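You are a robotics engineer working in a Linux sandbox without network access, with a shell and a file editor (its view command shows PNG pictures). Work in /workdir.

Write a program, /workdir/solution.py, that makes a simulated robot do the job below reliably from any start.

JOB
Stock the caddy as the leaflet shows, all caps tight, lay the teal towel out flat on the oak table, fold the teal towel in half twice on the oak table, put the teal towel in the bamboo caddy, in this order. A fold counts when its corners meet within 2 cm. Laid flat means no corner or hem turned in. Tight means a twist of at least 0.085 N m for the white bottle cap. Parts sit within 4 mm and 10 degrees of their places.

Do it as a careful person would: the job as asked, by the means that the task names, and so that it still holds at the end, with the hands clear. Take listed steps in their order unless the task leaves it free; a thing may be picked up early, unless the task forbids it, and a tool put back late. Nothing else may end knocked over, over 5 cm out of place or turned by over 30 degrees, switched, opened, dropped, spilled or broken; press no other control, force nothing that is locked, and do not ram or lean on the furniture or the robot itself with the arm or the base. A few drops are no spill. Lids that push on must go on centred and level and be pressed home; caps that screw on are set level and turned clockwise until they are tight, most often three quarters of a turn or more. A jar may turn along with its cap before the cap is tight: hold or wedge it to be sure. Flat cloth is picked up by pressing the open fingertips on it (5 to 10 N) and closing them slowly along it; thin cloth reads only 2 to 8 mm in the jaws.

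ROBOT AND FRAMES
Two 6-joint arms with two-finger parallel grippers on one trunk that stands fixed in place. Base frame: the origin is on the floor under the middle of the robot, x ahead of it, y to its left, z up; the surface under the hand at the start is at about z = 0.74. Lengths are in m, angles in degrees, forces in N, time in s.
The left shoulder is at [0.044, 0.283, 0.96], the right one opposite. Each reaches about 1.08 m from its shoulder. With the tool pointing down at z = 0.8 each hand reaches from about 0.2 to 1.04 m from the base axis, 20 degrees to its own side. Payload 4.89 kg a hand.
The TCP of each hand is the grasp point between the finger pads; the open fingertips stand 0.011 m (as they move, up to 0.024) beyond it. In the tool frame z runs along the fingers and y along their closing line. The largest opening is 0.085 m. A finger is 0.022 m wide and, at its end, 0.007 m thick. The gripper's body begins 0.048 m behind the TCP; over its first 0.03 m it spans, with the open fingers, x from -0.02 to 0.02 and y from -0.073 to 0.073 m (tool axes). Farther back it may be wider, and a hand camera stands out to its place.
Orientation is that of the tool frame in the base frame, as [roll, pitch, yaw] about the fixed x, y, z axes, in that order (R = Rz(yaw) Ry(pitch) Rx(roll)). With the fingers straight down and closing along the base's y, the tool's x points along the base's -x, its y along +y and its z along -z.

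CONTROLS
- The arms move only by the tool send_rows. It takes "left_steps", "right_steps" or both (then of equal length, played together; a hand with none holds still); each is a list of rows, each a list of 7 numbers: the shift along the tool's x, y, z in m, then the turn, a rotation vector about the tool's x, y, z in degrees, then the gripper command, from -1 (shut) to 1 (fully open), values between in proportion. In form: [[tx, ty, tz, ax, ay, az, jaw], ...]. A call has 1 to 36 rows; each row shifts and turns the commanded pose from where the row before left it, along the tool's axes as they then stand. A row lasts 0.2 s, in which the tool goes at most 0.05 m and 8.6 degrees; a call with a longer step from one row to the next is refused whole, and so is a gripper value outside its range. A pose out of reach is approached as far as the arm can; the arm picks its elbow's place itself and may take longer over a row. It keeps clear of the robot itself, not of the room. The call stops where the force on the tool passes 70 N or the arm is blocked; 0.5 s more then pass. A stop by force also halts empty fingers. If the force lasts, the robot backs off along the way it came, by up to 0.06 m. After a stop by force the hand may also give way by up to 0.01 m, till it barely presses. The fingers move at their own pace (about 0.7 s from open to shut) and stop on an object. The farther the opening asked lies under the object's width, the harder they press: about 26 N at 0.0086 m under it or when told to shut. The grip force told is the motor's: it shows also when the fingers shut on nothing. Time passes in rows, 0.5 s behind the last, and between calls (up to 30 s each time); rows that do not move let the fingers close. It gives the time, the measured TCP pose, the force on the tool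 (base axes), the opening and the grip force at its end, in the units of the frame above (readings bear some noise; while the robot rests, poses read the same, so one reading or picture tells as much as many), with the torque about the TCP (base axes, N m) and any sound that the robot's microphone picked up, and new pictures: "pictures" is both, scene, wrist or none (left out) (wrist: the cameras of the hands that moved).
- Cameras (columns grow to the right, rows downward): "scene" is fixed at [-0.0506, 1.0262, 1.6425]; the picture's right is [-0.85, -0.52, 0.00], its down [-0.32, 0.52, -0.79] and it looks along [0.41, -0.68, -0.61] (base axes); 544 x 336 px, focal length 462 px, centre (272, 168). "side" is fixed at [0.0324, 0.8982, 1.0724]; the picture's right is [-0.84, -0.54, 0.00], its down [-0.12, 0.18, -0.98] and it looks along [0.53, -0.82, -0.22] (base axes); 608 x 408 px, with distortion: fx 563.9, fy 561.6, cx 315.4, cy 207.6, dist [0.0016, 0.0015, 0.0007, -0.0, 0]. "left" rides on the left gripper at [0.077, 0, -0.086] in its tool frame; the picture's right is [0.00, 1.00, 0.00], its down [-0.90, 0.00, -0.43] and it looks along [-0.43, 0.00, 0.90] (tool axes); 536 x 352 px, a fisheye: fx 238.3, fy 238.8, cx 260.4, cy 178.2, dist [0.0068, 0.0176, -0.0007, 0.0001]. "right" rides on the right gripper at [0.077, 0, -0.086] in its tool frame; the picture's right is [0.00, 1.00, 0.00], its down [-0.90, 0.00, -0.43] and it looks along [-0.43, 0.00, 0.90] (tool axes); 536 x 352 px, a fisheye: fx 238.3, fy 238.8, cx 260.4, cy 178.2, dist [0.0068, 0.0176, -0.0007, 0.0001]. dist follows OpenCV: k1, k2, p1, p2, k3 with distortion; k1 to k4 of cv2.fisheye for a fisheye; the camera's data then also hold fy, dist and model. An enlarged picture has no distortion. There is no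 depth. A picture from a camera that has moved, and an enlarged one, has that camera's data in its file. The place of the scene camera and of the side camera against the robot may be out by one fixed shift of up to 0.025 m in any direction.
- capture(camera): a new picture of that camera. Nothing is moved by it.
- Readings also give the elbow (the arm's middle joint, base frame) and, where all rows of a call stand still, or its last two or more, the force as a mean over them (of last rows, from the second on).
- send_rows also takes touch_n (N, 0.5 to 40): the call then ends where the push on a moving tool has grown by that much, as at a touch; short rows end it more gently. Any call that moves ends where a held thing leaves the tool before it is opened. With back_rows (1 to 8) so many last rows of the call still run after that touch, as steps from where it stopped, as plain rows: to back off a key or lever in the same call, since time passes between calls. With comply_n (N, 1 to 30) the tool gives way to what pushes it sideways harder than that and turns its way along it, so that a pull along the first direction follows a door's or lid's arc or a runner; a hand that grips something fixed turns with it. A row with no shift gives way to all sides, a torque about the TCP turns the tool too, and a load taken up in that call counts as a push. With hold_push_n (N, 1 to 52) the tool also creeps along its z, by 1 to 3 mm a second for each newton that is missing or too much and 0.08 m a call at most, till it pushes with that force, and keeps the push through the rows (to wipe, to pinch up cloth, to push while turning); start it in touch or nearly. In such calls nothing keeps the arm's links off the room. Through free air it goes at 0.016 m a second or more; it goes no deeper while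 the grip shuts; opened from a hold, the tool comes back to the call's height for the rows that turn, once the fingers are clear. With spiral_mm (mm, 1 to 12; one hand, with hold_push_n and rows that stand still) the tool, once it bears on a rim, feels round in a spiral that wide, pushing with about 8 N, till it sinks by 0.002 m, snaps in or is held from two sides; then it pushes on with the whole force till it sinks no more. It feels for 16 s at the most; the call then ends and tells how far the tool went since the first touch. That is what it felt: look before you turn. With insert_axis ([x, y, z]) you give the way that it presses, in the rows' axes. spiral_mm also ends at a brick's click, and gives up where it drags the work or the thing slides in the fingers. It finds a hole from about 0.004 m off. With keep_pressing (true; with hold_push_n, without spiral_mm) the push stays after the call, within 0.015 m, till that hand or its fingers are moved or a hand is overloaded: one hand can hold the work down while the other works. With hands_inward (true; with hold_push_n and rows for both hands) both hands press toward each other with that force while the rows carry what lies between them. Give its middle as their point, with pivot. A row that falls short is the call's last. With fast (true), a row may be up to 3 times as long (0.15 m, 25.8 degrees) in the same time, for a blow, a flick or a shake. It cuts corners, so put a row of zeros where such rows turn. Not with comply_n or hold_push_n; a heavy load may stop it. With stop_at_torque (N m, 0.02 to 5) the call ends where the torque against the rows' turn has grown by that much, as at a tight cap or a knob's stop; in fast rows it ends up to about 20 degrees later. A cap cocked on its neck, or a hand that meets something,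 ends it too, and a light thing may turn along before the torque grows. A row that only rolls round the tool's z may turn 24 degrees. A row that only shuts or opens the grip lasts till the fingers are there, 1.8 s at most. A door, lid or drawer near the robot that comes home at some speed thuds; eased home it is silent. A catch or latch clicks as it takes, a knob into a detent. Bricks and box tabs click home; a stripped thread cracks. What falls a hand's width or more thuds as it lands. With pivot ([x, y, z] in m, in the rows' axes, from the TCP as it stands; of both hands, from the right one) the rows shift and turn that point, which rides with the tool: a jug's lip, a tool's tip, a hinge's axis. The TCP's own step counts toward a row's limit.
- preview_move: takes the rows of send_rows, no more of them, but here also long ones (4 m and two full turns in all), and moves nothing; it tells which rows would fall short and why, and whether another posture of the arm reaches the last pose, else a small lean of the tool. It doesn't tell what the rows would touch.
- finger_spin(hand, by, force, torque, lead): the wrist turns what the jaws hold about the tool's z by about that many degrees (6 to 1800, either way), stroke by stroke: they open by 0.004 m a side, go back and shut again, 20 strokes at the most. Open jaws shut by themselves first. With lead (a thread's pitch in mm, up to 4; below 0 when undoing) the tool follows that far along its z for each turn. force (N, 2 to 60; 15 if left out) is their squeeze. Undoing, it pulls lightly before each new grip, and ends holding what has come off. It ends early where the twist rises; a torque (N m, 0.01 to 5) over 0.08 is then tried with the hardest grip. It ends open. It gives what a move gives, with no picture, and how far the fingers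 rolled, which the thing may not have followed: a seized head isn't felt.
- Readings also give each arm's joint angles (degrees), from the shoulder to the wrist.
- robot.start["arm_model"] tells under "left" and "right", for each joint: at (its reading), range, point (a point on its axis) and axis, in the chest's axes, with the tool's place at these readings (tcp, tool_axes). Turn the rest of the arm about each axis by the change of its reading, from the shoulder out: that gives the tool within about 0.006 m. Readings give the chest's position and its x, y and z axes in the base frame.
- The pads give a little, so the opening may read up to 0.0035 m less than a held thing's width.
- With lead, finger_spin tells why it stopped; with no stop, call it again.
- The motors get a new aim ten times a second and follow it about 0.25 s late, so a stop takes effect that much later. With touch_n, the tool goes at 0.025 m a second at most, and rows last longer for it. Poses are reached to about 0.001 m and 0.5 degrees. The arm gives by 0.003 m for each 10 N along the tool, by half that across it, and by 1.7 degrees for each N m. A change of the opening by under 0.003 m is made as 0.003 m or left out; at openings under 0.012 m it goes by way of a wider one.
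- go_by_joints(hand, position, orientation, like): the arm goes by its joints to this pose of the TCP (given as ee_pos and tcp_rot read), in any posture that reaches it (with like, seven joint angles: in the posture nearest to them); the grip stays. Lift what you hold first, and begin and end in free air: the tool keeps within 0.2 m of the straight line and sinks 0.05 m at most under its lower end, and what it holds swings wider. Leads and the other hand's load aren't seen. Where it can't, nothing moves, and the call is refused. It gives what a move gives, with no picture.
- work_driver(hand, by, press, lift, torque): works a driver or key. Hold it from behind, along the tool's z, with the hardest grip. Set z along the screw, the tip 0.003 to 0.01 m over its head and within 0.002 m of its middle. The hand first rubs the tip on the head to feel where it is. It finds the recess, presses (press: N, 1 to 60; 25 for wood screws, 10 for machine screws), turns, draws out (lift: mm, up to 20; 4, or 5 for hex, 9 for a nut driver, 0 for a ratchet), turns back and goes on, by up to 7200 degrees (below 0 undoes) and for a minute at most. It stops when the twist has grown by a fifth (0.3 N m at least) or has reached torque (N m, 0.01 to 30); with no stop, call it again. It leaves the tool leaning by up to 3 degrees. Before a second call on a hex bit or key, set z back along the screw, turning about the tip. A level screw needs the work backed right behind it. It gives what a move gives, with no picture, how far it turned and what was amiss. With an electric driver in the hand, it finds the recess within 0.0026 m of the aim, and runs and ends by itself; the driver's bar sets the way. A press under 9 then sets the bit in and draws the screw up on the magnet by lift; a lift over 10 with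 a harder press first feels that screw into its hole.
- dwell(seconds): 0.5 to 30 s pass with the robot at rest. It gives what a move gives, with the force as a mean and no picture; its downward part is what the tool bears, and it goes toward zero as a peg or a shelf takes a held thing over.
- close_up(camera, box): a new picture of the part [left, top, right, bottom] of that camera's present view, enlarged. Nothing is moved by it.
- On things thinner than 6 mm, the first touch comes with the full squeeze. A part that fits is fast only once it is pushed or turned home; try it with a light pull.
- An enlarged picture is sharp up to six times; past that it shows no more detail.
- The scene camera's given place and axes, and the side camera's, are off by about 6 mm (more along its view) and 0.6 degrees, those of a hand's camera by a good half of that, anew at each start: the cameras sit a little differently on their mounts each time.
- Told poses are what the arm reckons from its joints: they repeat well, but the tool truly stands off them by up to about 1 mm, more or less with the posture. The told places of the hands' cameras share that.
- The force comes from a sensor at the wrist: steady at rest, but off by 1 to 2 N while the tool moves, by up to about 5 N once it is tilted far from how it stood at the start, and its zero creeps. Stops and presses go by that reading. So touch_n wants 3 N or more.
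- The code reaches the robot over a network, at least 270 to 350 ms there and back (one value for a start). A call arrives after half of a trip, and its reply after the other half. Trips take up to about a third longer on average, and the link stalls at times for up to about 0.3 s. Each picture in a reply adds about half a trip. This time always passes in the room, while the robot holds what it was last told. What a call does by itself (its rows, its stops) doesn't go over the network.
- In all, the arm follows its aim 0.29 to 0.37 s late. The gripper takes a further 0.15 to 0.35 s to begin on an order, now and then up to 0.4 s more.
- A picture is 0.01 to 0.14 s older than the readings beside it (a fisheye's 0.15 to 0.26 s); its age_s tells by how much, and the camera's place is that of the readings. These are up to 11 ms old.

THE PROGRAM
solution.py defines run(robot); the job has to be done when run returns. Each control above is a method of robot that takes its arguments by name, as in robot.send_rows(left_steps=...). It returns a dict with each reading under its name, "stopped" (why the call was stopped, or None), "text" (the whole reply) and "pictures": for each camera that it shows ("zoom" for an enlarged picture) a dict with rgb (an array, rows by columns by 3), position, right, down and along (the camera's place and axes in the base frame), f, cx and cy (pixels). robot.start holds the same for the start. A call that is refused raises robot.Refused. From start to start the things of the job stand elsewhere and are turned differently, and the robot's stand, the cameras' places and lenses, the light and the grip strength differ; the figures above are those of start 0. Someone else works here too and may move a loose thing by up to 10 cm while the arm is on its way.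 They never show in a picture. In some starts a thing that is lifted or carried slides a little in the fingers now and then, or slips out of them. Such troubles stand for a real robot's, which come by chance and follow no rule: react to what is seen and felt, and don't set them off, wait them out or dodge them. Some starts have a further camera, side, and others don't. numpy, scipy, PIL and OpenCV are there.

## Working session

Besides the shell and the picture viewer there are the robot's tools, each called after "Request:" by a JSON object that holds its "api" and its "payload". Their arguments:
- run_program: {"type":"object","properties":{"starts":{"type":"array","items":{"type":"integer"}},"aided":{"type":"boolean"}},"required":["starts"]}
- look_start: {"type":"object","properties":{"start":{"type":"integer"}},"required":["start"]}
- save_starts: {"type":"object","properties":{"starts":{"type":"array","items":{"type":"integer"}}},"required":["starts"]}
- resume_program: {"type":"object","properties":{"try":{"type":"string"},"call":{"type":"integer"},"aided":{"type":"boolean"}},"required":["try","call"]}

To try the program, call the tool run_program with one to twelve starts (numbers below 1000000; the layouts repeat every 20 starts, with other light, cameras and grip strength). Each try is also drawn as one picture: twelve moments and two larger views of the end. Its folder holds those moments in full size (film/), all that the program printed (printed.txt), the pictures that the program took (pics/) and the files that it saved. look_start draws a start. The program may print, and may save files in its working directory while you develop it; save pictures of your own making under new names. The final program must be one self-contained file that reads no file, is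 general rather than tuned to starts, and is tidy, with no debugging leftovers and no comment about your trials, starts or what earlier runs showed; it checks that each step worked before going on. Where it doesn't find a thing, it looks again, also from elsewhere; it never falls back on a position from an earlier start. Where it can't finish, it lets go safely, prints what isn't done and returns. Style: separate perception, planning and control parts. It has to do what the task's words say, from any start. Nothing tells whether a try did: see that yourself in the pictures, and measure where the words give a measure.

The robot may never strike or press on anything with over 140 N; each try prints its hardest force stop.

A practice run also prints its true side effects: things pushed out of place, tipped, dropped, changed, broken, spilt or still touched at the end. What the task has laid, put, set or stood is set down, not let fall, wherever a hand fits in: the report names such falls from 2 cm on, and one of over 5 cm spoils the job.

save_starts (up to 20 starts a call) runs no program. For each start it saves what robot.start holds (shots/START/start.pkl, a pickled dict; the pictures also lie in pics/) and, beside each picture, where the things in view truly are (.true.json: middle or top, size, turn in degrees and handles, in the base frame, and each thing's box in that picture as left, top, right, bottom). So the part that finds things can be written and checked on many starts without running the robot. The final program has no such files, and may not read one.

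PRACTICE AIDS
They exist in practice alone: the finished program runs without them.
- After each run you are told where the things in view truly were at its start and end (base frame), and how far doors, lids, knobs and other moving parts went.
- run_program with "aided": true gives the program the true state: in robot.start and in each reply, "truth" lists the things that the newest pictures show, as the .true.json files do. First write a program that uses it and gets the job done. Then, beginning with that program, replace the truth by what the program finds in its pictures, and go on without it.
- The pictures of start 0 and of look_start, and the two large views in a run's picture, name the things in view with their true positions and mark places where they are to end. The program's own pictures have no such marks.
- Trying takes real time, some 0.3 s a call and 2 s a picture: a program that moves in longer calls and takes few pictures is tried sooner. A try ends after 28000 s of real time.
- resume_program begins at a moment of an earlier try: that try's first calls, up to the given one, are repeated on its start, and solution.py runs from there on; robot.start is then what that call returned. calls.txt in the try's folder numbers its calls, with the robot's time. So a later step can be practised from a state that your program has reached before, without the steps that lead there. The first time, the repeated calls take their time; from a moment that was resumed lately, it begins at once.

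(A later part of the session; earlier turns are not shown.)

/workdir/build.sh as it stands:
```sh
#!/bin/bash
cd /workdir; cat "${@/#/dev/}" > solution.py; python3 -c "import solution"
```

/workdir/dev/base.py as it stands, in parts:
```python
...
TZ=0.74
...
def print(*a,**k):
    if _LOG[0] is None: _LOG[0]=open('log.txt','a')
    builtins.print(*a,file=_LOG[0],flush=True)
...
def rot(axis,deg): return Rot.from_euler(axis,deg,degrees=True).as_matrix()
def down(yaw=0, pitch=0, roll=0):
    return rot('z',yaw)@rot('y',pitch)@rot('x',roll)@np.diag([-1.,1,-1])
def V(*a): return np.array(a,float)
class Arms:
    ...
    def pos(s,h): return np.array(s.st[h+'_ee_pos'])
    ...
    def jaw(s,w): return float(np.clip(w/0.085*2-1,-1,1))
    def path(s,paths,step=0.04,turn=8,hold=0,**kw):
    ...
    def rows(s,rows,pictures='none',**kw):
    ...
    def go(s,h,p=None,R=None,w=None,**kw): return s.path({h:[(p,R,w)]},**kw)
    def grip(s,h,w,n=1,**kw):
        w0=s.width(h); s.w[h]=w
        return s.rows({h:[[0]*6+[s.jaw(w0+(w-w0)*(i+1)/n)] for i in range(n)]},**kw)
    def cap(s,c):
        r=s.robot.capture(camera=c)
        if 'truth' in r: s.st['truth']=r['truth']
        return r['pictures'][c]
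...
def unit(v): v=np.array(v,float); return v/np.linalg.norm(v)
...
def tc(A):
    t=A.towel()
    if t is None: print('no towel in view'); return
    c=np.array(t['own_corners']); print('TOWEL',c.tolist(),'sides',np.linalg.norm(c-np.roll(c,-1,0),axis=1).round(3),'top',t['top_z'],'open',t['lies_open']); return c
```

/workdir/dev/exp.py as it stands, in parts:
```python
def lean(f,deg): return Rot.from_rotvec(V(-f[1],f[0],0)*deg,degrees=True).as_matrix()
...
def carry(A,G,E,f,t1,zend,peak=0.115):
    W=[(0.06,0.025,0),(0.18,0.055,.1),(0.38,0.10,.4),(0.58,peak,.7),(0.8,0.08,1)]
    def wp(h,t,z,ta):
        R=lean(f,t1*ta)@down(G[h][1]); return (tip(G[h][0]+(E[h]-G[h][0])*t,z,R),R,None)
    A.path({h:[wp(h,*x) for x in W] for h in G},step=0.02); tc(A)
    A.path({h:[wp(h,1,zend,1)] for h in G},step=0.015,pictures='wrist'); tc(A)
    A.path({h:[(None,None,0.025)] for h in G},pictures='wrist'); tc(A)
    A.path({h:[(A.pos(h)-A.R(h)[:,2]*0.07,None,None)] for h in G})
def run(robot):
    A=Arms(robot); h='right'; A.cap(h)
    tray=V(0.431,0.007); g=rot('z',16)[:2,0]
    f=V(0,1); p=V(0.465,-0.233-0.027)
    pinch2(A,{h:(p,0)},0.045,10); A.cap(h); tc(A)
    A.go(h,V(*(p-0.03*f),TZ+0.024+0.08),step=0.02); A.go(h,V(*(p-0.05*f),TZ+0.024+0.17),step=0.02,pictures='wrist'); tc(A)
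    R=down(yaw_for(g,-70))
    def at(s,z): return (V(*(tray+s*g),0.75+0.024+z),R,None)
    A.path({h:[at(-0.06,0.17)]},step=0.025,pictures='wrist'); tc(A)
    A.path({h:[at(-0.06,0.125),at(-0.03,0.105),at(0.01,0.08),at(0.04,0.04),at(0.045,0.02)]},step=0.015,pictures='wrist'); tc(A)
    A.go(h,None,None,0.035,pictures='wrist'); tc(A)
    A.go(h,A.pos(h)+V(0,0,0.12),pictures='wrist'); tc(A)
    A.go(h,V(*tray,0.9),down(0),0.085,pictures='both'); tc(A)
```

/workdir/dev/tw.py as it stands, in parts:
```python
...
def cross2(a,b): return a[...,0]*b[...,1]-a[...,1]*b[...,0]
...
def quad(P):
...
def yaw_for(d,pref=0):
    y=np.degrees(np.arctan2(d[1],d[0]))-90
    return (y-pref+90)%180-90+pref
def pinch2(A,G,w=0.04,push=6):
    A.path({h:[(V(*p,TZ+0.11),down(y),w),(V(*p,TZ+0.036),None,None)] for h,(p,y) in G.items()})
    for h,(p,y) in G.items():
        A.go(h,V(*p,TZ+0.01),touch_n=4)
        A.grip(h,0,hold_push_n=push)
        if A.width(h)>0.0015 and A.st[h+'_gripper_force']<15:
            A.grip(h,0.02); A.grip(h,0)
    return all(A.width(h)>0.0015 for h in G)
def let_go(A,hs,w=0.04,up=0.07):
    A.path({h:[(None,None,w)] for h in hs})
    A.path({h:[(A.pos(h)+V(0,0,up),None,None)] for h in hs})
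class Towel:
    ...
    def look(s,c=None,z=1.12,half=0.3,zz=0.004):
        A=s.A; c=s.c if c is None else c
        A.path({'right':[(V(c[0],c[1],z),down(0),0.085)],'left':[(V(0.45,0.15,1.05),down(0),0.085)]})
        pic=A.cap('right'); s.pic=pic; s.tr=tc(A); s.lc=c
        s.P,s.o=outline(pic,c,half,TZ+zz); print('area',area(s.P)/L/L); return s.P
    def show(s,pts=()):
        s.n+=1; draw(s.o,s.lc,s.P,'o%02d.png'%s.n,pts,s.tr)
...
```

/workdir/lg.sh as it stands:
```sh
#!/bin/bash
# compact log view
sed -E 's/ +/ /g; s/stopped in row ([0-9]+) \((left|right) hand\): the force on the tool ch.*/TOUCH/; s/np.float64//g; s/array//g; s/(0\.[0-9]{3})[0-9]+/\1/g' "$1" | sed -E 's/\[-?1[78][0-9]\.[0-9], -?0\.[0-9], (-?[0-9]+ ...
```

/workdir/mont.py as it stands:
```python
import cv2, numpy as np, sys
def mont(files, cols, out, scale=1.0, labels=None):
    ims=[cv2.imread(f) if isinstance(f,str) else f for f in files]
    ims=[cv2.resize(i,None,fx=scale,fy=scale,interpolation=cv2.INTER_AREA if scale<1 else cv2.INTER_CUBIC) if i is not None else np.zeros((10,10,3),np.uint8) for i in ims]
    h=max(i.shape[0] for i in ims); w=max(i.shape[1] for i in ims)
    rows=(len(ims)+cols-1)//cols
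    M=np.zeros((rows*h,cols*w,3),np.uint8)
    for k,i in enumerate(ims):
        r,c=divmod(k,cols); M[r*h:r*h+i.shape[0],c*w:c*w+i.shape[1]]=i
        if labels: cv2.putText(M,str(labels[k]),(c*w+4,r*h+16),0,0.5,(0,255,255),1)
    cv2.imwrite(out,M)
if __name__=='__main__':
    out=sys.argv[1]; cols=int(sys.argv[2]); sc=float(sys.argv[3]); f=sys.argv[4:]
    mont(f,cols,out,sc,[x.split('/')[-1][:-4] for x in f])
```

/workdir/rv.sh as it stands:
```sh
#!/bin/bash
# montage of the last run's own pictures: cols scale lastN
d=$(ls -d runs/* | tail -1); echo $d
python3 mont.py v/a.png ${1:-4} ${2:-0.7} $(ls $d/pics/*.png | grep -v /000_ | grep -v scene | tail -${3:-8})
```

View /workdir/v/a.png

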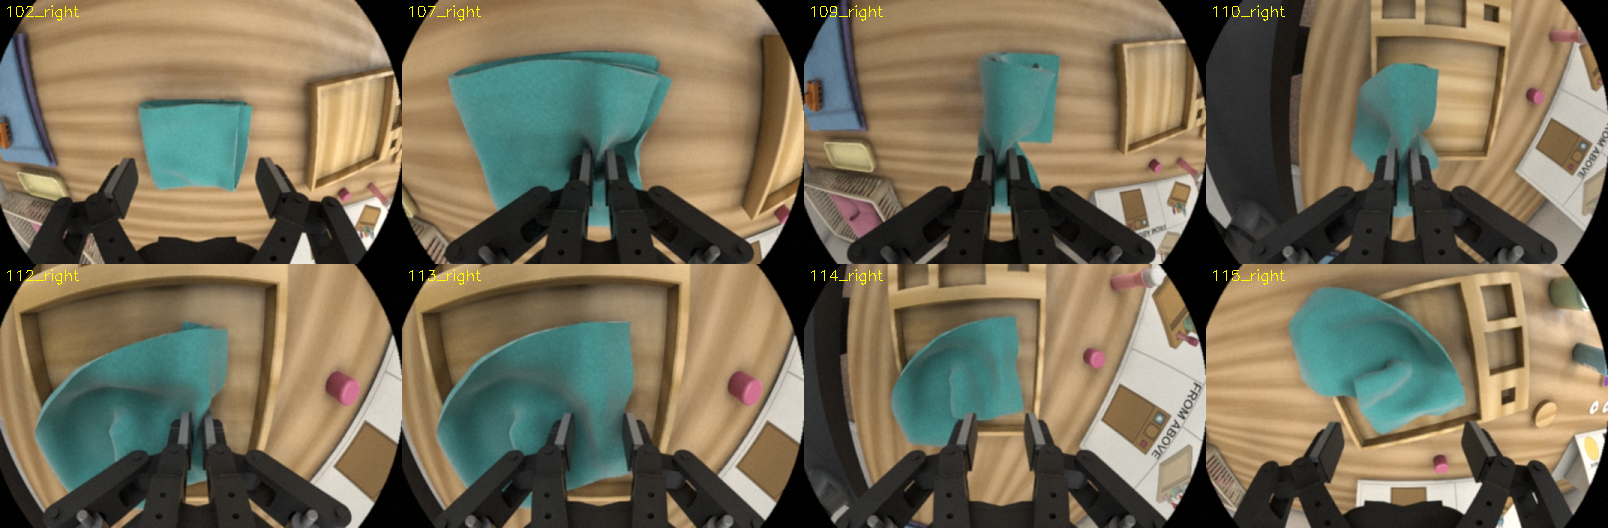

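```bash
cd /workdir && python3 - <<'E'
s=open('dev/exp.py').read()
s=s[:s.index('def run')]+'''def run(robot):
    A=Arms(robot); h='right'; T=Towel(A)
    def test(side,ins,w,push,tilt=0):
        P=T.look(V(0.44,-0.29),z=0.9,zz=0.015); f=unit(side); m=(P.max(0)+P.min(0))/2
        q=P[np.abs(cross2(P-m,f))<0.01]; e=q[np.argmax(q@f)]; p=e-ins*f
        R=lean(f,-tilt)@down(yaw_for(f,0 if side[1] else -90))
        A.path({h:[(V(*p,TZ+0.1),R,w),(V(*p,TZ+0.05),None,None)]}); A.go(h,V(*p,TZ+0.01),touch_n=5)
        A.rows({h:[[0]*6+[A.jaw(w)]]*2},hold_push_n=push,pictures='wrist')
        A.grip(h,0,hold_push_n=push); tc(A)
        p0=A.pos(h); A.go(h,p0+V(0,0,0.035),step=0.015,pictures='wrist'); tc(A); A.go(h,p0+V(0,0,0.005),step=0.015)
        let_go(A,[h],0.045)
    test(V(0,1),0.055,0.07,16)
    test(V(0,-1),0.02,0.06,10)
    test(V(1,0),0.02,0.06,10)
    T.look(V(0.44,-0.29),z=0.9)
'''
open('dev/exp.py','w').write(s)
E
./build.sh base.py tw.py exp.py
```

```text
(no output)
```

Request:
{"api": "resume_program", "payload": {"try": "015_start14", "call": 74, "aided": true}}

```text
start 14: the program ran to its end; ended at 235 s after 32 calls; force stops 0; side effects: none; picture: runs/017_start14/film.png
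truly, at the start (base frame, m): micellar water bottle middle [0.379, 0.349, 0.791], turned 95.0 degrees; cotton pad jar middle [0.282, 0.269, 0.773], turned 152.0 degrees; face brush middle [0.611, 0.207, 0.787], turned -147.0 degrees; white bottle cap middle [0.292, 0.395, 0.749], turned 94.0 degrees; bamboo jar lid middle [0.508, 0.289, 0.747], turned 109.0 degrees; brush cover middle [0.609, 0.079, 0.753], turned -39.0 degrees; teal towel middle [0.465, -0.381, 0.759], its own corners [[0.486, -0.31, 0.743], [0.504, -0.431, 0.743], [0.421, -0.526, 0.744], [0.418, -0.265, 0.743]], 38% lying open; oak table top [0.538, -0.02, 0.74], turned -90.0 degrees; bamboo caddy top [0.431, 0.007, 0.75], turned 16.0 degrees; leaflet middle [0.767, 0.12, 0.873], turned -90.0 degrees; bamboo caddy middle [0.42, 0.046, 0.756], turned 16.0 degrees; dust cover middle [0.503, 0.495, 0.745], turned -90.0 degrees
truly, at the end (base frame, m): micellar water bottle middle [0.379, 0.349, 0.791], turned 95.0 degrees; cotton pad jar middle [0.282, 0.269, 0.773], turned 152.0 degrees; face brush middle [0.611, 0.207, 0.787], turned -147.0 degrees; white bottle cap middle [0.292, 0.395, 0.749], turned 94.0 degrees; bamboo jar lid middle [0.508, 0.289, 0.747], turned 109.0 degrees; brush cover middle [0.609, 0.079, 0.753], turned -39.0 degrees; teal towel middle [0.472, -0.281, 0.752], its own corners [[0.407, -0.202, 0.744], [0.402, -0.226, 0.763], [0.407, -0.203, 0.756], [0.402, -0.206, 0.75]], 26% lying open; oak table top [0.538, -0.02, 0.74], turned -90.0 degrees; bamboo caddy top [0.431, 0.007, 0.75], turned 16.0 degrees; bamboo caddy middle [0.42, 0.046, 0.756], turned 16.0 degrees; leaflet middle [0.767, 0.12, 0.873], turned -90.0 degrees; hair claw middle [0.418, -0.68, 0.792],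 turned -20.0 degrees; yellow dish middle [0.573, -0.67, 0.751], turned -90.0 degrees; cream pot middle [0.308, -0.69, 0.785], turned -90.0 degrees
```

```bash
cd /workdir && ./lg.sh runs/017_start14/log.txt 1 60 200 | grep -v "left.*right"; ./rv.sh 3 0.75 9
```

```text
 [179/2] right [ 0.439 -0.289 0.899] y179 F[-1.2, -0.7, -0.4] w0.085 g0.1 left [0.449 0.15 1.0501] y-180 F[0.5, 0.1, -0.1] w0.084 g0.0 
TOWEL [[0.393, -0.218, 0.743], [0.391, -0.233, 0.764], [0.395, -0.214, 0.755], [0.39, -0.224, 0.749]] sides [0.026 0.021 0.013 0.009] top 0.775 open 0.27
area 0.252
 [182/6] right [ 0.473 -0.267 0.790] y-179 F[-0.5, -0.6, 0.7] w0.070 g0.1 
 [184/12] right [ 0.472 -0.267 0.770] y-179 F[-1.7, 0.1, 3.2] w0.070 g0.8 TOUCH
 [185/19] right [ 0.473 -0.267 0.767] y-179 F[-1.6, -0.1, 9.8] w0.071 g2.9 
 [188/45] right [ 0.474 -0.267 0.776] y-179 F[-3.3, 0.0, 18.5] w0.017 g41.1 
TOWEL [[0.411, -0.221, 0.743], [0.406, -0.228, 0.768], [0.416, -0.215, 0.753], [0.407, -0.223, 0.75]] sides [0.026 0.022 0.012 0.008] top 0.784 open 0.18
 [190/61] right [ 0.472 -0.268 0.804] y-180 F[-0.5, 0.3, -1.2] w0.016 g40.6 
TOWEL [[0.409, -0.235, 0.747], [0.404, -0.227, 0.792], [0.409, -0.223, 0.766], [0.404, -0.227, 0.765]] sides [0.046 0.027 0.006 0.02 ] top 0.812 open 0.17
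 [192/71] right [ 0.474 -0.267 0.781] y-180 F[0.1, -0.3, 2.6] w0.016 g39.2 
 [193/85] right [ 0.474 -0.267 0.780] y179 F[-0.4, -0.3, 1.6] w0.045 g0.2 
 [195/92] right [ 0.474 -0.267 0.850] y179 F[-0.6, 0.1, 0.0] w0.045 g0.2 
 [196/96] right [ 0.439 -0.290 0.900] y179 F[-0.5, 0.6, -0.9] w0.085 g0.0 left [0.449 0.150 1.05 ] y-180 F[0.1, 0.6, -0.1] w0.084 g0.0 
TOWEL [[0.399, -0.205, 0.743], [0.391, -0.222, 0.763], [0.397, -0.203, 0.754], [0.393, -0.208, 0.749]] sides [0.027 0.022 0.008 0.009] top 0.772 open 0.26
area 0.242
 [198/101] right [ 0.457 -0.333 0.789] y-179 F[-0.3, 0.0, 0.2] w0.060 g0.1 
 [200/109] right [ 0.457 -0.333 0.771] y-179 F[-1.7, -0.3, 3.7] w0.060 g0.6 TOUCH
 [202/119] right [ 0.457 -0.332 0.77 ] y-179 F[-2.2, 0.3, 6.2] w0.060 g1.7 
 [206/148] right [ 0.458 -0.332 0.775] y-179 F[-0.8, -0.8, 10.2] w0.009 g35.0 
TOWEL [[0.399, -0.22, 0.743], [0.395, -0.243, 0.763], [0.397, -0.219, 0.755], [0.393, -0.224, 0.749]] sides [0.031 0.025 0.009 0.009] top 0.779 open 0.24
 [208/161] right [ 0.456 -0.332 0.806] y-179 F[-0.3, 0.1, -1.1] w0.009 g33.5 
TOWEL [[0.397, -0.226, 0.743], [0.392, -0.247, 0.762], [0.395, -0.226, 0.755], [0.391, -0.23, 0.75]] sides [0.029 0.022 0.008 0.01 ] top 0.809 open 0.22
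 [209/173] right [ 0.458 -0.332 0.780] y-179 F[-0.3, -0.9, 2.0] w0.009 g33.7 
 [211/183] right [ 0.458 -0.332 0.780] y-179 F[0.3, -0.1, 0.5] w0.044 g0.1 
 [212/190] right [ 0.457 -0.332 0.849] y-179 F[-1.2, 0.6, -0.1] w0.044 g0.1 
 [214/193] right [ 0.44 -0.290 0.900] y180 F[-0.1, -0.6, -0.5] w0.085 g0.0 left [0.449 0.150 1.05 ] y-180 F[0.3, 0.6, -0.3] w0.084 g0.0 
TOWEL [[0.404, -0.202, 0.743], [0.396, -0.223, 0.763], [0.401, -0.201, 0.755], [0.398, -0.205, 0.75]] sides [0.03 0.024 0.007 0.01 ] top 0.776 open 0.25
area 0.240
 [219/200] right [ 0.518 -0.287 0.789 ] y89 F[-0.8, 0.1, 0.4] w0.06 g0.0 
 [221/207] right [ 0.518 -0.287 0.771] y89 F[0.3, 0.8, 2.7] w0.060 g1.1 TOUCH
 [222/217] right [ 0.517 -0.287 0.770] y89 F[-0.3, 0.2, 6.4] w0.060 g1.8 
 [225/233] right [ 0.517 -0.286 0.775] y89 F[-2.4, 0.2, 11.4] w0.008 g39.5 
TOWEL [[0.424, -0.203, 0.744], [0.418, -0.226, 0.763], [0.422, -0.203, 0.755], [0.418, -0.207, 0.75]] sides [0.03 0.025 0.008 0.009] top 0.783 open 0.25
 [226/245] right [ 0.518 -0.287 0.807 ] y90 F[-0.5, -0.1, 0.2] w0.007 g36.8 
TOWEL [[0.424, -0.205, 0.744], [0.42, -0.23, 0.763], [0.423, -0.206, 0.756], [0.418, -0.208, 0.75]] sides [0.032 0.025 0.008 0.009] top 0.811 open 0.25
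 [228/254] right [ 0.518 -0.286 0.781] y90 F[0.8, -0.6, 3.9] w0.007 g36.9 
 [230/267] right [ 0.518 -0.286 0.781 ] y90 F[-0.3, 1.0, 0.6] w0.045 g0.1 
 [231/272] right [ 0.516 -0.286 0.85 ] y90 F[0.1, 0.4, -0.5] w0.045 g0.1 
 [234/276] right [ 0.440 -0.289 0.900] y179 F[0.3, -0.1, -0.1] w0.085 g0.0 left [0.449 0.150 1.05 ] y-180 F[0.6, 0.2, -0.4] w0.084 g0.1 
TOWEL [[0.407, -0.202, 0.744], [0.402, -0.226, 0.763], [0.407, -0.203, 0.756], [0.402, -0.206, 0.75]] sides [0.031 0.025 0.008 0.009] top 0.775 open 0.26
area 0.271
runs/017_start14
```

View /workdir/v/a.png

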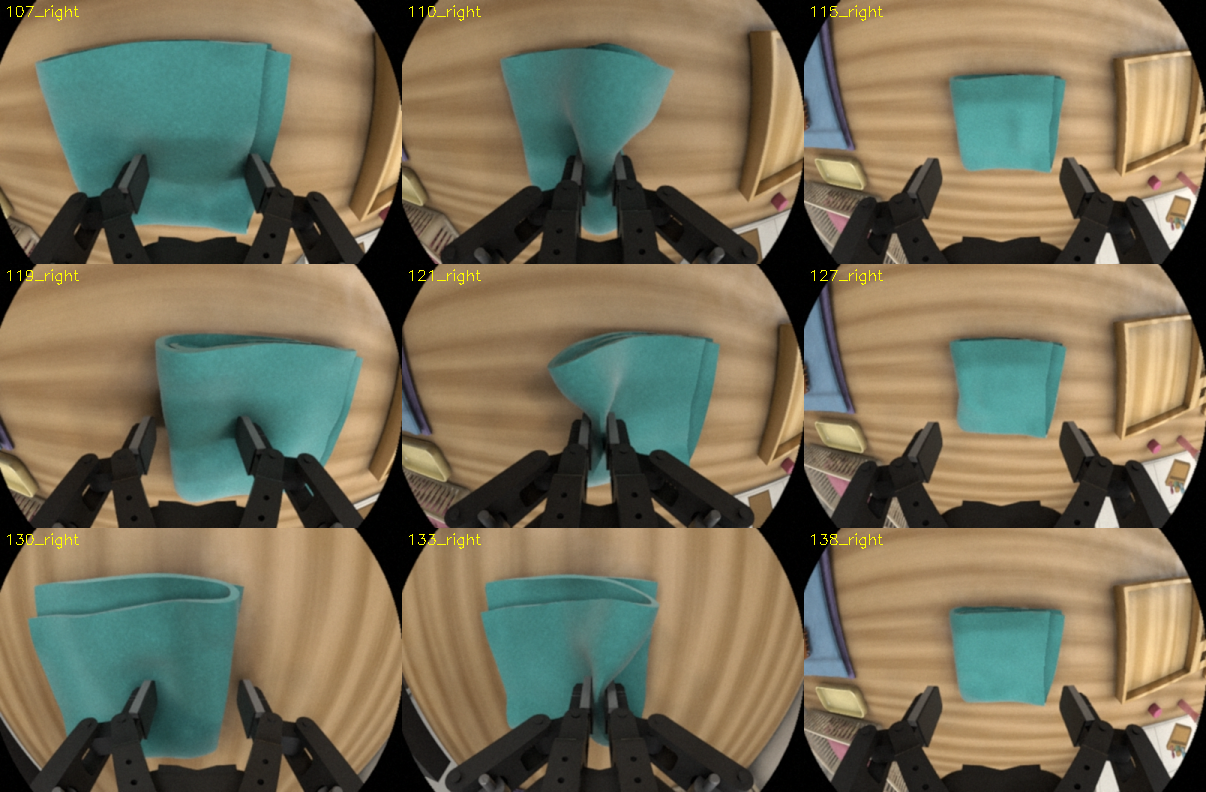

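```bash
cd /workdir
python3 - <<'E'
s=open('dev/exp.py').read()
s=s[:s.index('def run')]+'''def run(robot):
    A=Arms(robot); T=Towel(A); A.cap('right'); c=tc(A)[:,:2]; d=0.256; sg={'left':1,'right':-1}; G=sg
    m=c[[0,1]].mean(0); j=unit(c[0]-c[1]); f=V(-j[1],j[0]); print(m,j,f)
    E={h:m+sg[h]*j*d/2-0.030*f+0.012*j for h in G}
    A.path({h:[(V(*(E[h]-0.02*f),TZ+0.024+0.045),down(yaw_for(f,-90*sg[h])),None),(V(*E[h],TZ+0.024+0.014),None,None)] for h in G},step=0.015); tc(A)
    A.path({h:[(None,None,0.03)] for h in G},pictures='wrist'); tc(A)
    A.path({h:[(A.pos(h)+V(0,0,0.07),None,None)] for h in G})
    P=T.look(V(0.46,-0.36),z=0.95); T.show(); C=quad(P)
    o=np.argsort(C[:,1]); a=C[o[:2]].mean(0); b=C[o[2:]].mean(0); f=unit(b-a); h='right'
    G={h:(a+0.030*f,yaw_for(f,0))}
    pinch2(A,G,0.045,9); A.cap(h); c1=tc(A); sh=(c1-T.tr)[[0,3],:2].mean(0)
    carry(A,G,{h:b+sh-0.045*f},f,50,0.03)
    P=T.look(V(0.44,-0.29),z=0.9,zz=0.015); T.show()
    p=(P.max(0)+P.min(0))/2; w=0.075
    A.path({h:[(V(*p,TZ+0.1),down(0),w),(V(*p,TZ+0.05),None,None)]}); A.go(h,V(*p,TZ+0.01),touch_n=5)
    A.rows({h:[[0]*6+[A.jaw(w)]]*2},hold_push_n=16)
    A.grip(h,0,hold_push_n=16); tc(A)
    A.go(h,V(*p,0.86),step=0.015,pictures='both'); tc(A); tray=V(0.431,0.007)
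    A.go(h,V(*tray,0.86),down(16),step=0.02,pictures='wrist'); tc(A)
    A.go(h,V(*tray,0.793),step=0.015,pictures='wrist'); tc(A)
    A.go(h,None,None,0.06,pictures='wrist'); tc(A)
    A.go(h,V(*tray,0.9),down(16),0.085,pictures='wrist'); tc(A)
'''
open('dev/exp.py','w').write(s)
E
./build.sh base.py tw.py exp.py
```

```text
(no output)
```

Request:
{"api": "resume_program", "payload": {"try": "015_start14", "call": 59, "aided": true}}

```text
start 14: the program ran to its end; ended at 201 s after 25 calls; force stops 0; side effects: none; picture: runs/018_start14/film.png
truly, at the start (base frame, m): micellar water bottle middle [0.379, 0.349, 0.791], turned 95.0 degrees; cotton pad jar middle [0.282, 0.269, 0.773], turned 152.0 degrees; face brush middle [0.611, 0.207, 0.787], turned -147.0 degrees; white bottle cap middle [0.292, 0.395, 0.749], turned 94.0 degrees; bamboo jar lid middle [0.508, 0.289, 0.747], turned 109.0 degrees; brush cover middle [0.609, 0.079, 0.753], turned -39.0 degrees; teal towel middle [0.465, -0.381, 0.759], its own corners [[0.486, -0.31, 0.743], [0.504, -0.431, 0.743], [0.421, -0.526, 0.744], [0.418, -0.265, 0.743]], 38% lying open; oak table top [0.538, -0.02, 0.74], turned -90.0 degrees; bamboo caddy top [0.431, 0.007, 0.75], turned 16.0 degrees; leaflet middle [0.767, 0.12, 0.873], turned -90.0 degrees; bamboo caddy middle [0.42, 0.046, 0.756], turned 16.0 degrees; dust cover middle [0.503, 0.495, 0.745], turned -90.0 degrees
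truly, at the end (base frame, m): micellar water bottle middle [0.379, 0.349, 0.791], turned 95.0 degrees; cotton pad jar middle [0.282, 0.269, 0.773], turned 152.0 degrees; face brush middle [0.611, 0.207, 0.787], turned -147.0 degrees; white bottle cap middle [0.292, 0.395, 0.749], turned 94.0 degrees; bamboo jar lid middle [0.508, 0.289, 0.747], turned 109.0 degrees; brush cover middle [0.609, 0.079, 0.753], turned -39.0 degrees; teal towel middle [0.431, 0.014, 0.772], its own corners [[0.368, 0.002, 0.753], [0.351, 0.058, 0.765], [0.347, 0.055, 0.754], [0.369, 0.015, 0.752]], 21% lying open; oak table top [0.538, -0.02, 0.74], turned -90.0 degrees; bamboo caddy top [0.431, 0.007, 0.75], turned 16.0 degrees; bamboo caddy middle [0.42, 0.046, 0.756], turned 16.0 degrees; leaflet middle [0.767, 0.12, 0.873], turned -90.0 degrees
```

```bash
cd /workdir && ./lg.sh runs/018_start14/log.txt 1 70 200 | grep -v "left.*right"; ./rv.sh 4 0.7 12
```

```text
TOWEL [[0.39, -0.203, 0.743], [0.389, -0.5, 0.745], [0.456, -0.502, 0.831], [0.459, -0.202, 0.832]] sides [0.297 0.109 0.3 0.113] top 0.845 open 0.5
[ 0.389 -0.351] [0.003 1. ] [-1. 0.003]
TOWEL [[0.388, -0.203, 0.743], [0.394, -0.5, 0.745], [0.416, -0.491, 0.755], [0.418, -0.192, 0.756]] sides [0.297 0.026 0.299 0.034] top 0.769 open 0.51
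TOWEL [[0.389, -0.203, 0.743], [0.395, -0.501, 0.746], [0.404, -0.491, 0.755], [0.402, -0.194, 0.751]] sides [0.298 0.016 0.297 0.018] top 0.768 open 0.51
 [159/25] right [ 0.460 -0.359 0.949] y179 F[-0.2, -0.5, -0.3] w0.084 g0.0 left [0.449 0.148 1.0516] y179 F[0.7, 0.3, -0.2] w0.084 g0.1 
TOWEL [[0.388, -0.203, 0.743], [0.394, -0.501, 0.745], [0.387, -0.489, 0.749], [0.397, -0.196, 0.751]] sides [0.298 0.014 0.293 0.014] top 0.762 open 0.51
area 0.504
 [162/30] right [ 0.461 -0.471 0.776] y179 F[0.2, 0.3, 0.6] w0.044 g0.1 
 [163/34] right [ 0.461 -0.472 0.768] y179 F[0.0, -0.3, 2.2] w0.044 g0.5 TOUCH
 [166/44] right [ 0.462 -0.471 0.769] y179 F[-0.5, 1.8, 9.1] w0.007 g40.8 
TOWEL [[0.389, -0.219, 0.743], [0.411, -0.509, 0.748], [0.397, -0.502, 0.746], [0.399, -0.212, 0.752]] sides [0.291 0.016 0.29 0.015] top 0.771 open 0.48
 [170/61] right [ 0.466 -0.275 0.830] [-129.6, -0.2, 179.1] F[2.6, -2.5, 0.2] w0.006 g37.0 
TOWEL [[0.389, -0.219, 0.743], [0.404, -0.327, 0.803], [0.39, -0.296, 0.823], [0.399, -0.212, 0.752]] sides [0.124 0.039 0.11 0.015] top 0.835 open 0.27
 [172/69] right [ 0.467 -0.23 0.785] [-130.1, 0.1, 179.1] F[2.5, -2.6, 0.3] w0.006 g36.9 
TOWEL [[0.389, -0.219, 0.743], [0.411, -0.286, 0.783], [0.393, -0.25, 0.792], [0.397, -0.212, 0.75]] sides [0.081 0.041 0.057 0.013] top 0.798 open 0.25
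 [174/76] right [ 0.467 -0.230 0.785] [-130.3, 0.1, 179.0] F[2.6, -3.5, 0.8] w0.025 g0.0 
TOWEL [[0.389, -0.219, 0.743], [0.407, -0.277, 0.793], [0.391, -0.233, 0.789], [0.395, -0.21, 0.75]] sides [0.079 0.047 0.045 0.013] top 0.793 open 0.25
 [175/80] right [ 0.467 -0.176 0.831] [-130.3, 0.1, 179.1] F[2.9, -2.5, 0.5] w0.025 g0.0 
 [178/83] right [ 0.440 -0.289 0.9 ] y-179 F[0.0, 0.1, -0.1] w0.085 g0.0 left [0.45 0.149 1.0507] y179 F[0.1, 0.4, 0.1] w0.084 g0.1 
TOWEL [[0.389, -0.219, 0.743], [0.395, -0.206, 0.762], [0.389, -0.207, 0.754], [0.395, -0.21, 0.748]] sides [0.024 0.01 0.009 0.012] top 0.776 open 0.27
area 0.254
 [180/86] right [ 0.463 -0.275 0.789] y-179 F[-0.6, -0.2, 0.6] w0.075 g0.1 
 [182/94] right [ 0.463 -0.275 0.769] y-179 F[-0.7, -0.9, 4.0] w0.075 g1.0 TOUCH
 [183/98] right [ 0.464 -0.275 0.767] y-179 F[-2.1, 0.3, 9.0] w0.076 g3.0 
 [188/119] right [ 0.464 -0.274 0.775] y-180 F[-2.3, -0.3, 18.7] w0.016 g40.8 
TOWEL [[0.396, -0.222, 0.743], [0.425, -0.212, 0.776], [0.4, -0.211, 0.755], [0.404, -0.215, 0.749]] sides [0.045 0.033 0.008 0.012] top 0.789 open 0.2
 [190/131] right [ 0.462 -0.276 0.852] y180 F[-0.9, -0.3, -0.9] w0.015 g33.9 
TOWEL [[0.396, -0.262, 0.768], [0.407, -0.236, 0.789], [0.395, -0.245, 0.777], [0.403, -0.253, 0.771]] sides [0.035 0.019 0.013 0.012] top 0.862 open 0.14
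 [194/160] right [0.431 0.007 0.860] y-164 F[-0.3, -1.0, -0.3] w0.014 g33.2 
TOWEL [[0.367, -0.003, 0.772], [0.368, 0.031, 0.795], [0.361, 0.017, 0.782], [0.37, 0.011, 0.776]] sides [0.041 0.02 0.012 0.015] top 0.868 open 0.13
 [196/175] right [0.432 0.007 0.796] y-163 F[0.1, -0.5, 8.1] w0.014 g33.0 
TOWEL [[0.365, 0.001, 0.753], [0.373, 0.058, 0.779], [0.361, 0.053, 0.759], [0.368, 0.014, 0.752]] sides [0.063 0.024 0.04 0.013] top 0.809 open 0.17
 [199/192] right [0.432 0.007 0.797] y-163 F[-0.7, 0.0, 0.2] w0.06 g0.1 
TOWEL [[0.368, 0.002, 0.753], [0.353, 0.055, 0.769], [0.349, 0.051, 0.754], [0.369, 0.015, 0.752]] sides [0.057 0.016 0.041 0.013] top 0.801 open 0.21
 [201/199] right [0.430 0.006 0.895] y-164 F[-0.4, 0.1, -0.7] w0.084 g0.1 
TOWEL [[0.368, 0.002, 0.753], [0.351, 0.058, 0.765], [0.347, 0.055, 0.754], [0.369, 0.015, 0.752]] sides [0.06 0.012 0.046 0.013] top 0.803 open 0.21
runs/018_start14
```

View /workdir/v/a.png

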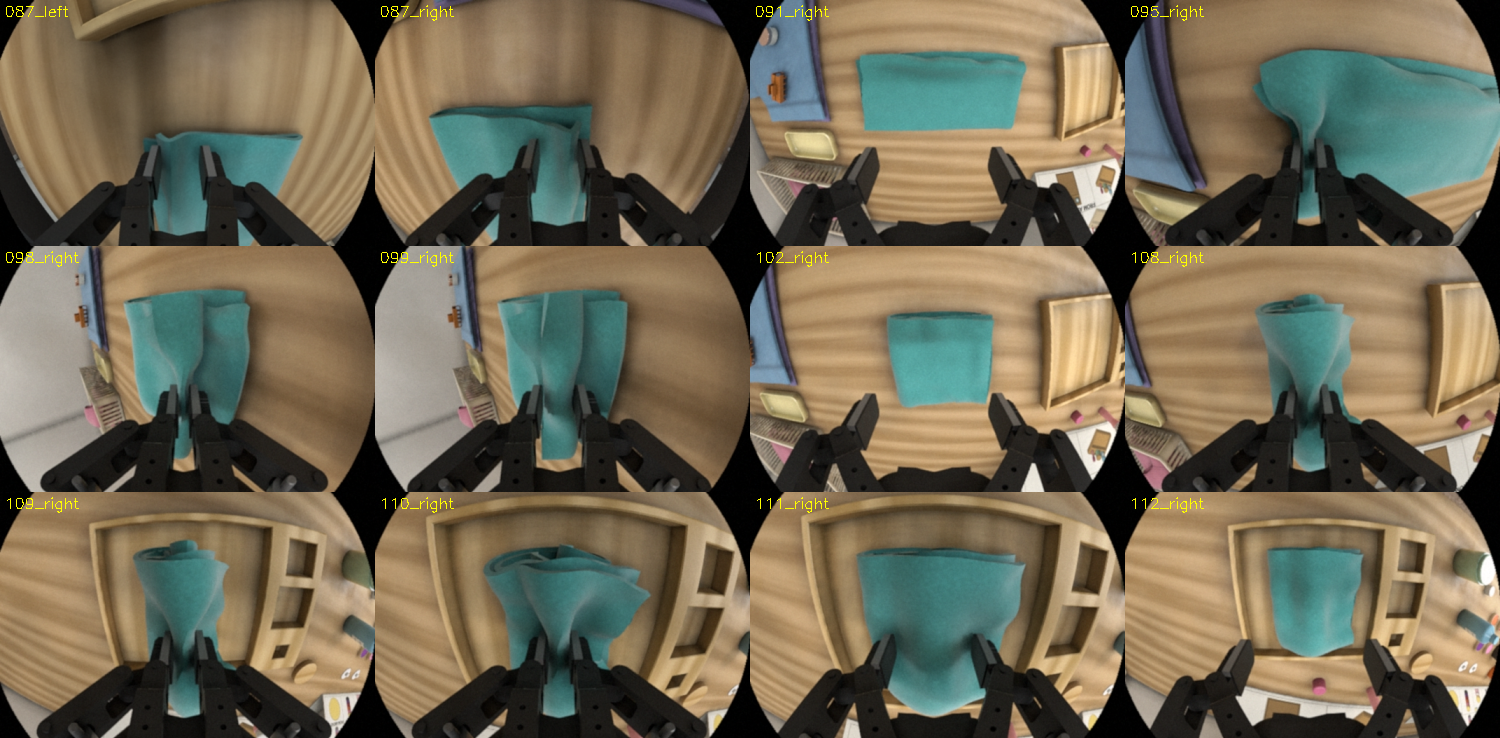

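```bash
cd /workdir
python3 - <<'E'
s=open('dev/exp.py').read()
s=s[:s.index('def run')]+'''def run(robot):
    A=Arms(robot); h='right'; A.cap(h); tc(A); tray=V(0.431,0.007); u=rot('z',16)[:2,1]; w=0.07
    def grab(p,yaw):
        A.path({h:[(V(*p,TZ+0.1),down(yaw),w),(V(*p,TZ+0.06),None,None)]}); A.go(h,V(*p,TZ+0.01),touch_n=5)
        A.rows({h:[[0]*6+[A.jaw(w)]]*2},hold_push_n=16)
        A.grip(h,0,hold_push_n=16); tc(A)
    def lay(g):
        def at(s,z): return (V(*(tray+s*g),0.75+0.024+z),down(16),None)
        A.path({h:[at(-0.05,0.13)]},step=0.025,pictures='wrist'); tc(A)
        A.path({h:[at(-0.04,0.085),at(-0.02,0.068),at(0.005,0.05),at(0.02,0.03)]},step=0.012,pictures='wrist'); tc(A)
        A.path({h:[at(0.015,0.02)]},step=0.012); 
        A.go(h,None,None,0.06,pictures='wrist'); tc(A)
        A.go(h,V(*tray,0.9),down(16),0.085,pictures='wrist'); return tc(A)
    p=V(0.464,-0.275-0.028); grab(p,0); A.go(h,V(*p,0.9),step=0.02); c=lay(-u)
    p=c[:,:2].mean(0)-0.05*u+0.06*rot('z',16)[:2,0]; grab(p,16); A.go(h,V(*p,0.9),step=0.02); lay(u)
'''
open('dev/exp.py','w').write(s)
E
./build.sh base.py tw.py exp.py
```

```text
(no output)
```

Request:
{"api": "resume_program", "payload": {"try": "018_start14", "call": 75, "aided": true}}

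```text
start 14: the program ran to its end; ended at 225 s after 21 calls; force stops 0; side effects: none; picture: runs/019_start14/film.png
truly, at the start (base frame, m): micellar water bottle middle [0.379, 0.349, 0.791], turned 95.0 degrees; cotton pad jar middle [0.282, 0.269, 0.773], turned 152.0 degrees; face brush middle [0.611, 0.207, 0.787], turned -147.0 degrees; white bottle cap middle [0.292, 0.395, 0.749], turned 94.0 degrees; bamboo jar lid middle [0.508, 0.289, 0.747], turned 109.0 degrees; brush cover middle [0.609, 0.079, 0.753], turned -39.0 degrees; teal towel middle [0.465, -0.381, 0.759], its own corners [[0.486, -0.31, 0.743], [0.504, -0.431, 0.743], [0.421, -0.526, 0.744], [0.418, -0.265, 0.743]], 38% lying open; oak table top [0.538, -0.02, 0.74], turned -90.0 degrees; bamboo caddy top [0.431, 0.007, 0.75], turned 16.0 degrees; leaflet middle [0.767, 0.12, 0.873], turned -90.0 degrees; bamboo caddy middle [0.42, 0.046, 0.756], turned 16.0 degrees; dust cover middle [0.503, 0.495, 0.745], turned -90.0 degrees
truly, at the end (base frame, m): micellar water bottle middle [0.379, 0.349, 0.791], turned 95.0 degrees; cotton pad jar middle [0.282, 0.269, 0.773], turned 152.0 degrees; face brush middle [0.611, 0.207, 0.787], turned -147.0 degrees; white bottle cap middle [0.292, 0.395, 0.749], turned 94.0 degrees; bamboo jar lid middle [0.508, 0.289, 0.747], turned 109.0 degrees; brush cover middle [0.609, 0.079, 0.753], turned -39.0 degrees; teal towel middle [0.425, 0.021, 0.77], its own corners [[0.356, 0.046, 0.753], [0.345, 0.065, 0.764], [0.344, 0.059, 0.757], [0.359, 0.055, 0.754]], 20% lying open; oak table top [0.538, -0.02, 0.74], turned -90.0 degrees; bamboo caddy top [0.431, 0.008, 0.75], turned 16.0 degrees; bamboo caddy middle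 [0.42, 0.046, 0.756], turned 16.0 degrees; leaflet middle [0.767, 0.12, 0.873], turned -90.0 degrees
```

```bash
cd /workdir && ./lg.sh runs/019_start14/log.txt 1 70 200 | grep -v "left.*right"; ./rv.sh 4 0.7 8
```

```text
TOWEL [[0.389, -0.219, 0.743], [0.395, -0.206, 0.762], [0.389, -0.207, 0.754], [0.395, -0.21, 0.748]] sides [0.024 0.01 0.009 0.012] top 0.776 open 0.27
 [180/3] right [ 0.464 -0.303 0.799] y-179 F[-0.2, 0.6, 0.1] w0.070 g0.1 
 [183/10] right [ 0.464 -0.303 0.774 ] y-179 F[-1.1, -0.7, 1.0] w0.070 g1.1 TOUCH
 [184/15] right [ 0.464 -0.303 0.769] y-179 F[1.0, -0.3, 7.3] w0.070 g1.8 
 [188/37] right [ 0.465 -0.303 0.775] y-179 F[-0.8, 1.7, 17.0] w0.016 g41.8 
TOWEL [[0.396, -0.226, 0.743], [0.417, -0.213, 0.765], [0.398, -0.213, 0.754], [0.404, -0.217, 0.749]] sides [0.033 0.022 0.009 0.013] top 0.791 open 0.21
 [190/54] right [ 0.463 -0.302 0.894] y-179 F[-0.5, -0.3, -0.4] w0.015 g35.6 
 [194/78] right [0.421 0.038 0.903] y-165 F[-0.6, -0.7, 0.2] w0.014 g34.5 
TOWEL [[0.361, 0.032, 0.786], [0.361, 0.066, 0.805], [0.356, 0.057, 0.792], [0.368, 0.043, 0.787]] sides [0.039 0.017 0.019 0.013] top 0.908 open 0.12
 [195/89] right [0.420 0.039 0.897] y-165 F[-0.1, -0.5, -0.1] w0.014 g34.9 
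TOWEL [[0.361, 0.037, 0.78], [0.36, 0.067, 0.8], [0.355, 0.058, 0.786], [0.368, 0.048, 0.781]] sides [0.036 0.017 0.017 0.013] top 0.902 open 0.12
 [198/111] right [ 0.436 -0.007 0.797] y-163 F[-1.1, -0.1, 9.7] w0.014 g34.7 
 [202/134] right [ 0.436 -0.007 0.8 ] y-163 F[-0.6, 0.9, -0.4] w0.06 g0.2 
TOWEL [[0.364, 0.022, 0.753], [0.357, 0.069, 0.756], [0.355, 0.04, 0.76], [0.368, 0.035, 0.755]] sides [0.048 0.029 0.015 0.014] top 0.804 open 0.2
 [203/141] right [0.429 0.007 0.893] y-164 F[-0.4, -0.2, -0.6] w0.085 g0.1 
TOWEL [[0.364, 0.022, 0.753], [0.357, 0.058, 0.756], [0.355, 0.039, 0.758], [0.368, 0.035, 0.754]] sides [0.037 0.019 0.014 0.014] top 0.803 open 0.2
 [205/145] right [0.432 0.007 0.799] y-164 F[-0.4, -0.1, 0.9] w0.070 g0.2 
 [207/156] right [0.432 0.007 0.784] y-164 F[-0.7, -0.6, 3.5] w0.070 g0.8 TOUCH
 [208/164] right [0.433 0.006 0.781] y-164 F[-1.5, -2.4, 8.5] w0.071 g3.4 
 [213/201] right [0.434 0.007 0.787] y-164 F[0.8, -1.9, 17.4] w0.025 g40.7 
TOWEL [[0.373, 0.017, 0.759], [0.369, 0.043, 0.762], [0.364, 0.029, 0.761], [0.377, 0.022, 0.758]] sides [0.026 0.015 0.015 0.006] top 0.806 open 0.15
 [215/218] right [0.431 0.005 0.892] y-164 F[-0.5, -0.3, -1.0] w0.022 g37.5 
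 [216/228] right [ 0.445 -0.041 0.903] y-164 F[-0.6, 0.2, -0.4] w0.022 g37.8 
TOWEL [[0.385, -0.032, 0.874], [0.379, -0.007, 0.876], [0.375, -0.02, 0.876], [0.389, -0.026, 0.873]] sides [0.026 0.014 0.016 0.007] top 0.919 open 0.13
 [220/255] right [0.425 0.027 0.804] y-164 F[0.0, -0.7, -0.3] w0.022 g38.4 
TOWEL [[0.365, 0.036, 0.774], [0.36, 0.062, 0.776], [0.356, 0.048, 0.776], [0.369, 0.042, 0.773]] sides [0.027 0.015 0.015 0.007] top 0.82 open 0.13
 [221/263] right [0.426 0.021 0.794] y-163 F[-0.1, 1.0, 3.8] w0.022 g37.9 
 [223/275] right [0.426 0.021 0.793] y-163 F[-0.2, -0.1, 0.4] w0.059 g0.4 
TOWEL [[0.361, 0.045, 0.753], [0.352, 0.064, 0.763], [0.35, 0.057, 0.756], [0.365, 0.053, 0.753]] sides [0.023 0.01 0.016 0.009] top 0.801 open 0.18
 [225/282] right [0.431 0.005 0.900] y-163 F[-0.4, 0.1, -0.6] w0.085 g0.1 
TOWEL [[0.356, 0.046, 0.753], [0.345, 0.065, 0.764], [0.344, 0.059, 0.757], [0.359, 0.055, 0.754]] sides [0.025 0.009 0.016 0.01 ] top 0.8 open 0.2
runs/019_start14
```

View /workdir/v/a.png

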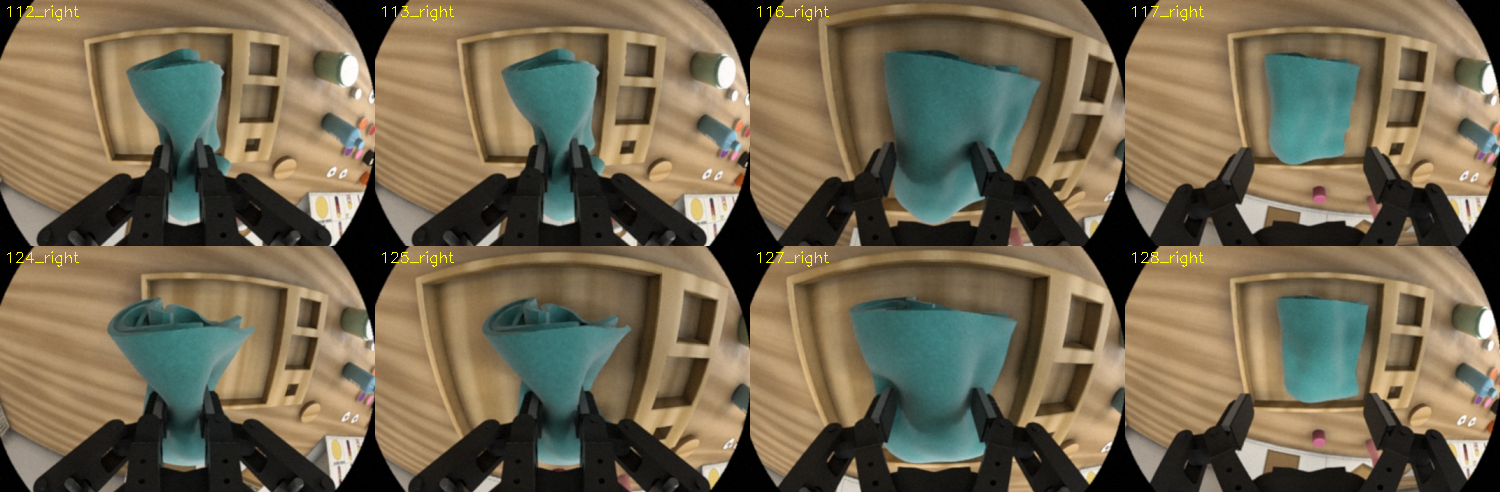

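```bash
cd /workdir && python3 - <<'E'
s=open('dev/exp.py').read()
s=s[:s.index('    p=V(0.464,-0.275-0.028)')]+'''    A.go('left',V(0.45,0.45,1.05))
    p=V(0.464-0.022,-0.207-0.050); grab(p,0); A.go(h,V(*p,0.9),step=0.02); tray=tray-0.022*rot('z',16)[:2,0]; c=lay(u)
'''
s=s.replace("[at(-0.04,0.085),at(-0.02,0.068),at(0.005,0.05),at(0.02,0.03)]","[at(-0.05,0.10),at(-0.02,0.085),at(0.015,0.062),at(0.04,0.04)]").replace("at(0.015,0.02)","at(0.025,0.024)")
open('dev/exp.py','w').write(s)
E
./build.sh base.py tw.py exp.py
```

```text
(no output)
```

Request:
{"api": "resume_program", "payload": {"try": "018_start14", "call": 75, "aided": true}}

```text
start 14: the program ran to its end; ended at 205 s after 12 calls; force stops 0; side effects: none; picture: runs/020_start14/film.png
truly, at the start (base frame, m): micellar water bottle middle [0.379, 0.349, 0.791], turned 95.0 degrees; cotton pad jar middle [0.282, 0.269, 0.773], turned 152.0 degrees; face brush middle [0.611, 0.207, 0.787], turned -147.0 degrees; white bottle cap middle [0.292, 0.395, 0.749], turned 94.0 degrees; bamboo jar lid middle [0.508, 0.289, 0.747], turned 109.0 degrees; brush cover middle [0.609, 0.079, 0.753], turned -39.0 degrees; teal towel middle [0.465, -0.381, 0.759], its own corners [[0.486, -0.31, 0.743], [0.504, -0.431, 0.743], [0.421, -0.526, 0.744], [0.418, -0.265, 0.743]], 38% lying open; oak table top [0.538, -0.02, 0.74], turned -90.0 degrees; bamboo caddy top [0.431, 0.007, 0.75], turned 16.0 degrees; leaflet middle [0.767, 0.12, 0.873], turned -90.0 degrees; bamboo caddy middle [0.42, 0.046, 0.756], turned 16.0 degrees; dust cover middle [0.503, 0.495, 0.745], turned -90.0 degrees
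truly, at the end (base frame, m): micellar water bottle middle [0.379, 0.349, 0.791], turned 95.0 degrees; cotton pad jar middle [0.282, 0.269, 0.773], turned 152.0 degrees; face brush middle [0.611, 0.207, 0.787], turned -147.0 degrees; white bottle cap middle [0.292, 0.395, 0.749], turned 94.0 degrees; bamboo jar lid middle [0.508, 0.289, 0.747], turned 109.0 degrees; brush cover middle [0.609, 0.079, 0.753], turned -39.0 degrees; teal towel middle [0.423, 0.027, 0.772], its own corners [[0.355, 0.046, 0.753], [0.345, 0.058, 0.767], [0.343, 0.055, 0.76], [0.351, 0.051, 0.756]], 20% lying open; oak table top [0.538, -0.02, 0.74], turned -90.0 degrees; bamboo caddy top [0.431, 0.007, 0.75], turned 16.0 degrees; bamboo caddy middle [0.42, 0.046, 0.756], turned 16.0 degrees; purple colour pan middle [0.423, 0.495, 0.745], turned -90.0 degrees; dust cover middle [0.503, 0.495, 0.745], turned -90.0 degrees; orange colour pan middle [0.343, 0.495, 0.745], turned -90.0 degrees; pink colour pan middle [0.423, 0.57, 0.745], turned -90.0 degrees; dust cover middle [0.503, 0.57, 0.745], turned -90.0 degrees; red colour pan middle [0.343, 0.57, 0.745], turned -90.0 degrees
```

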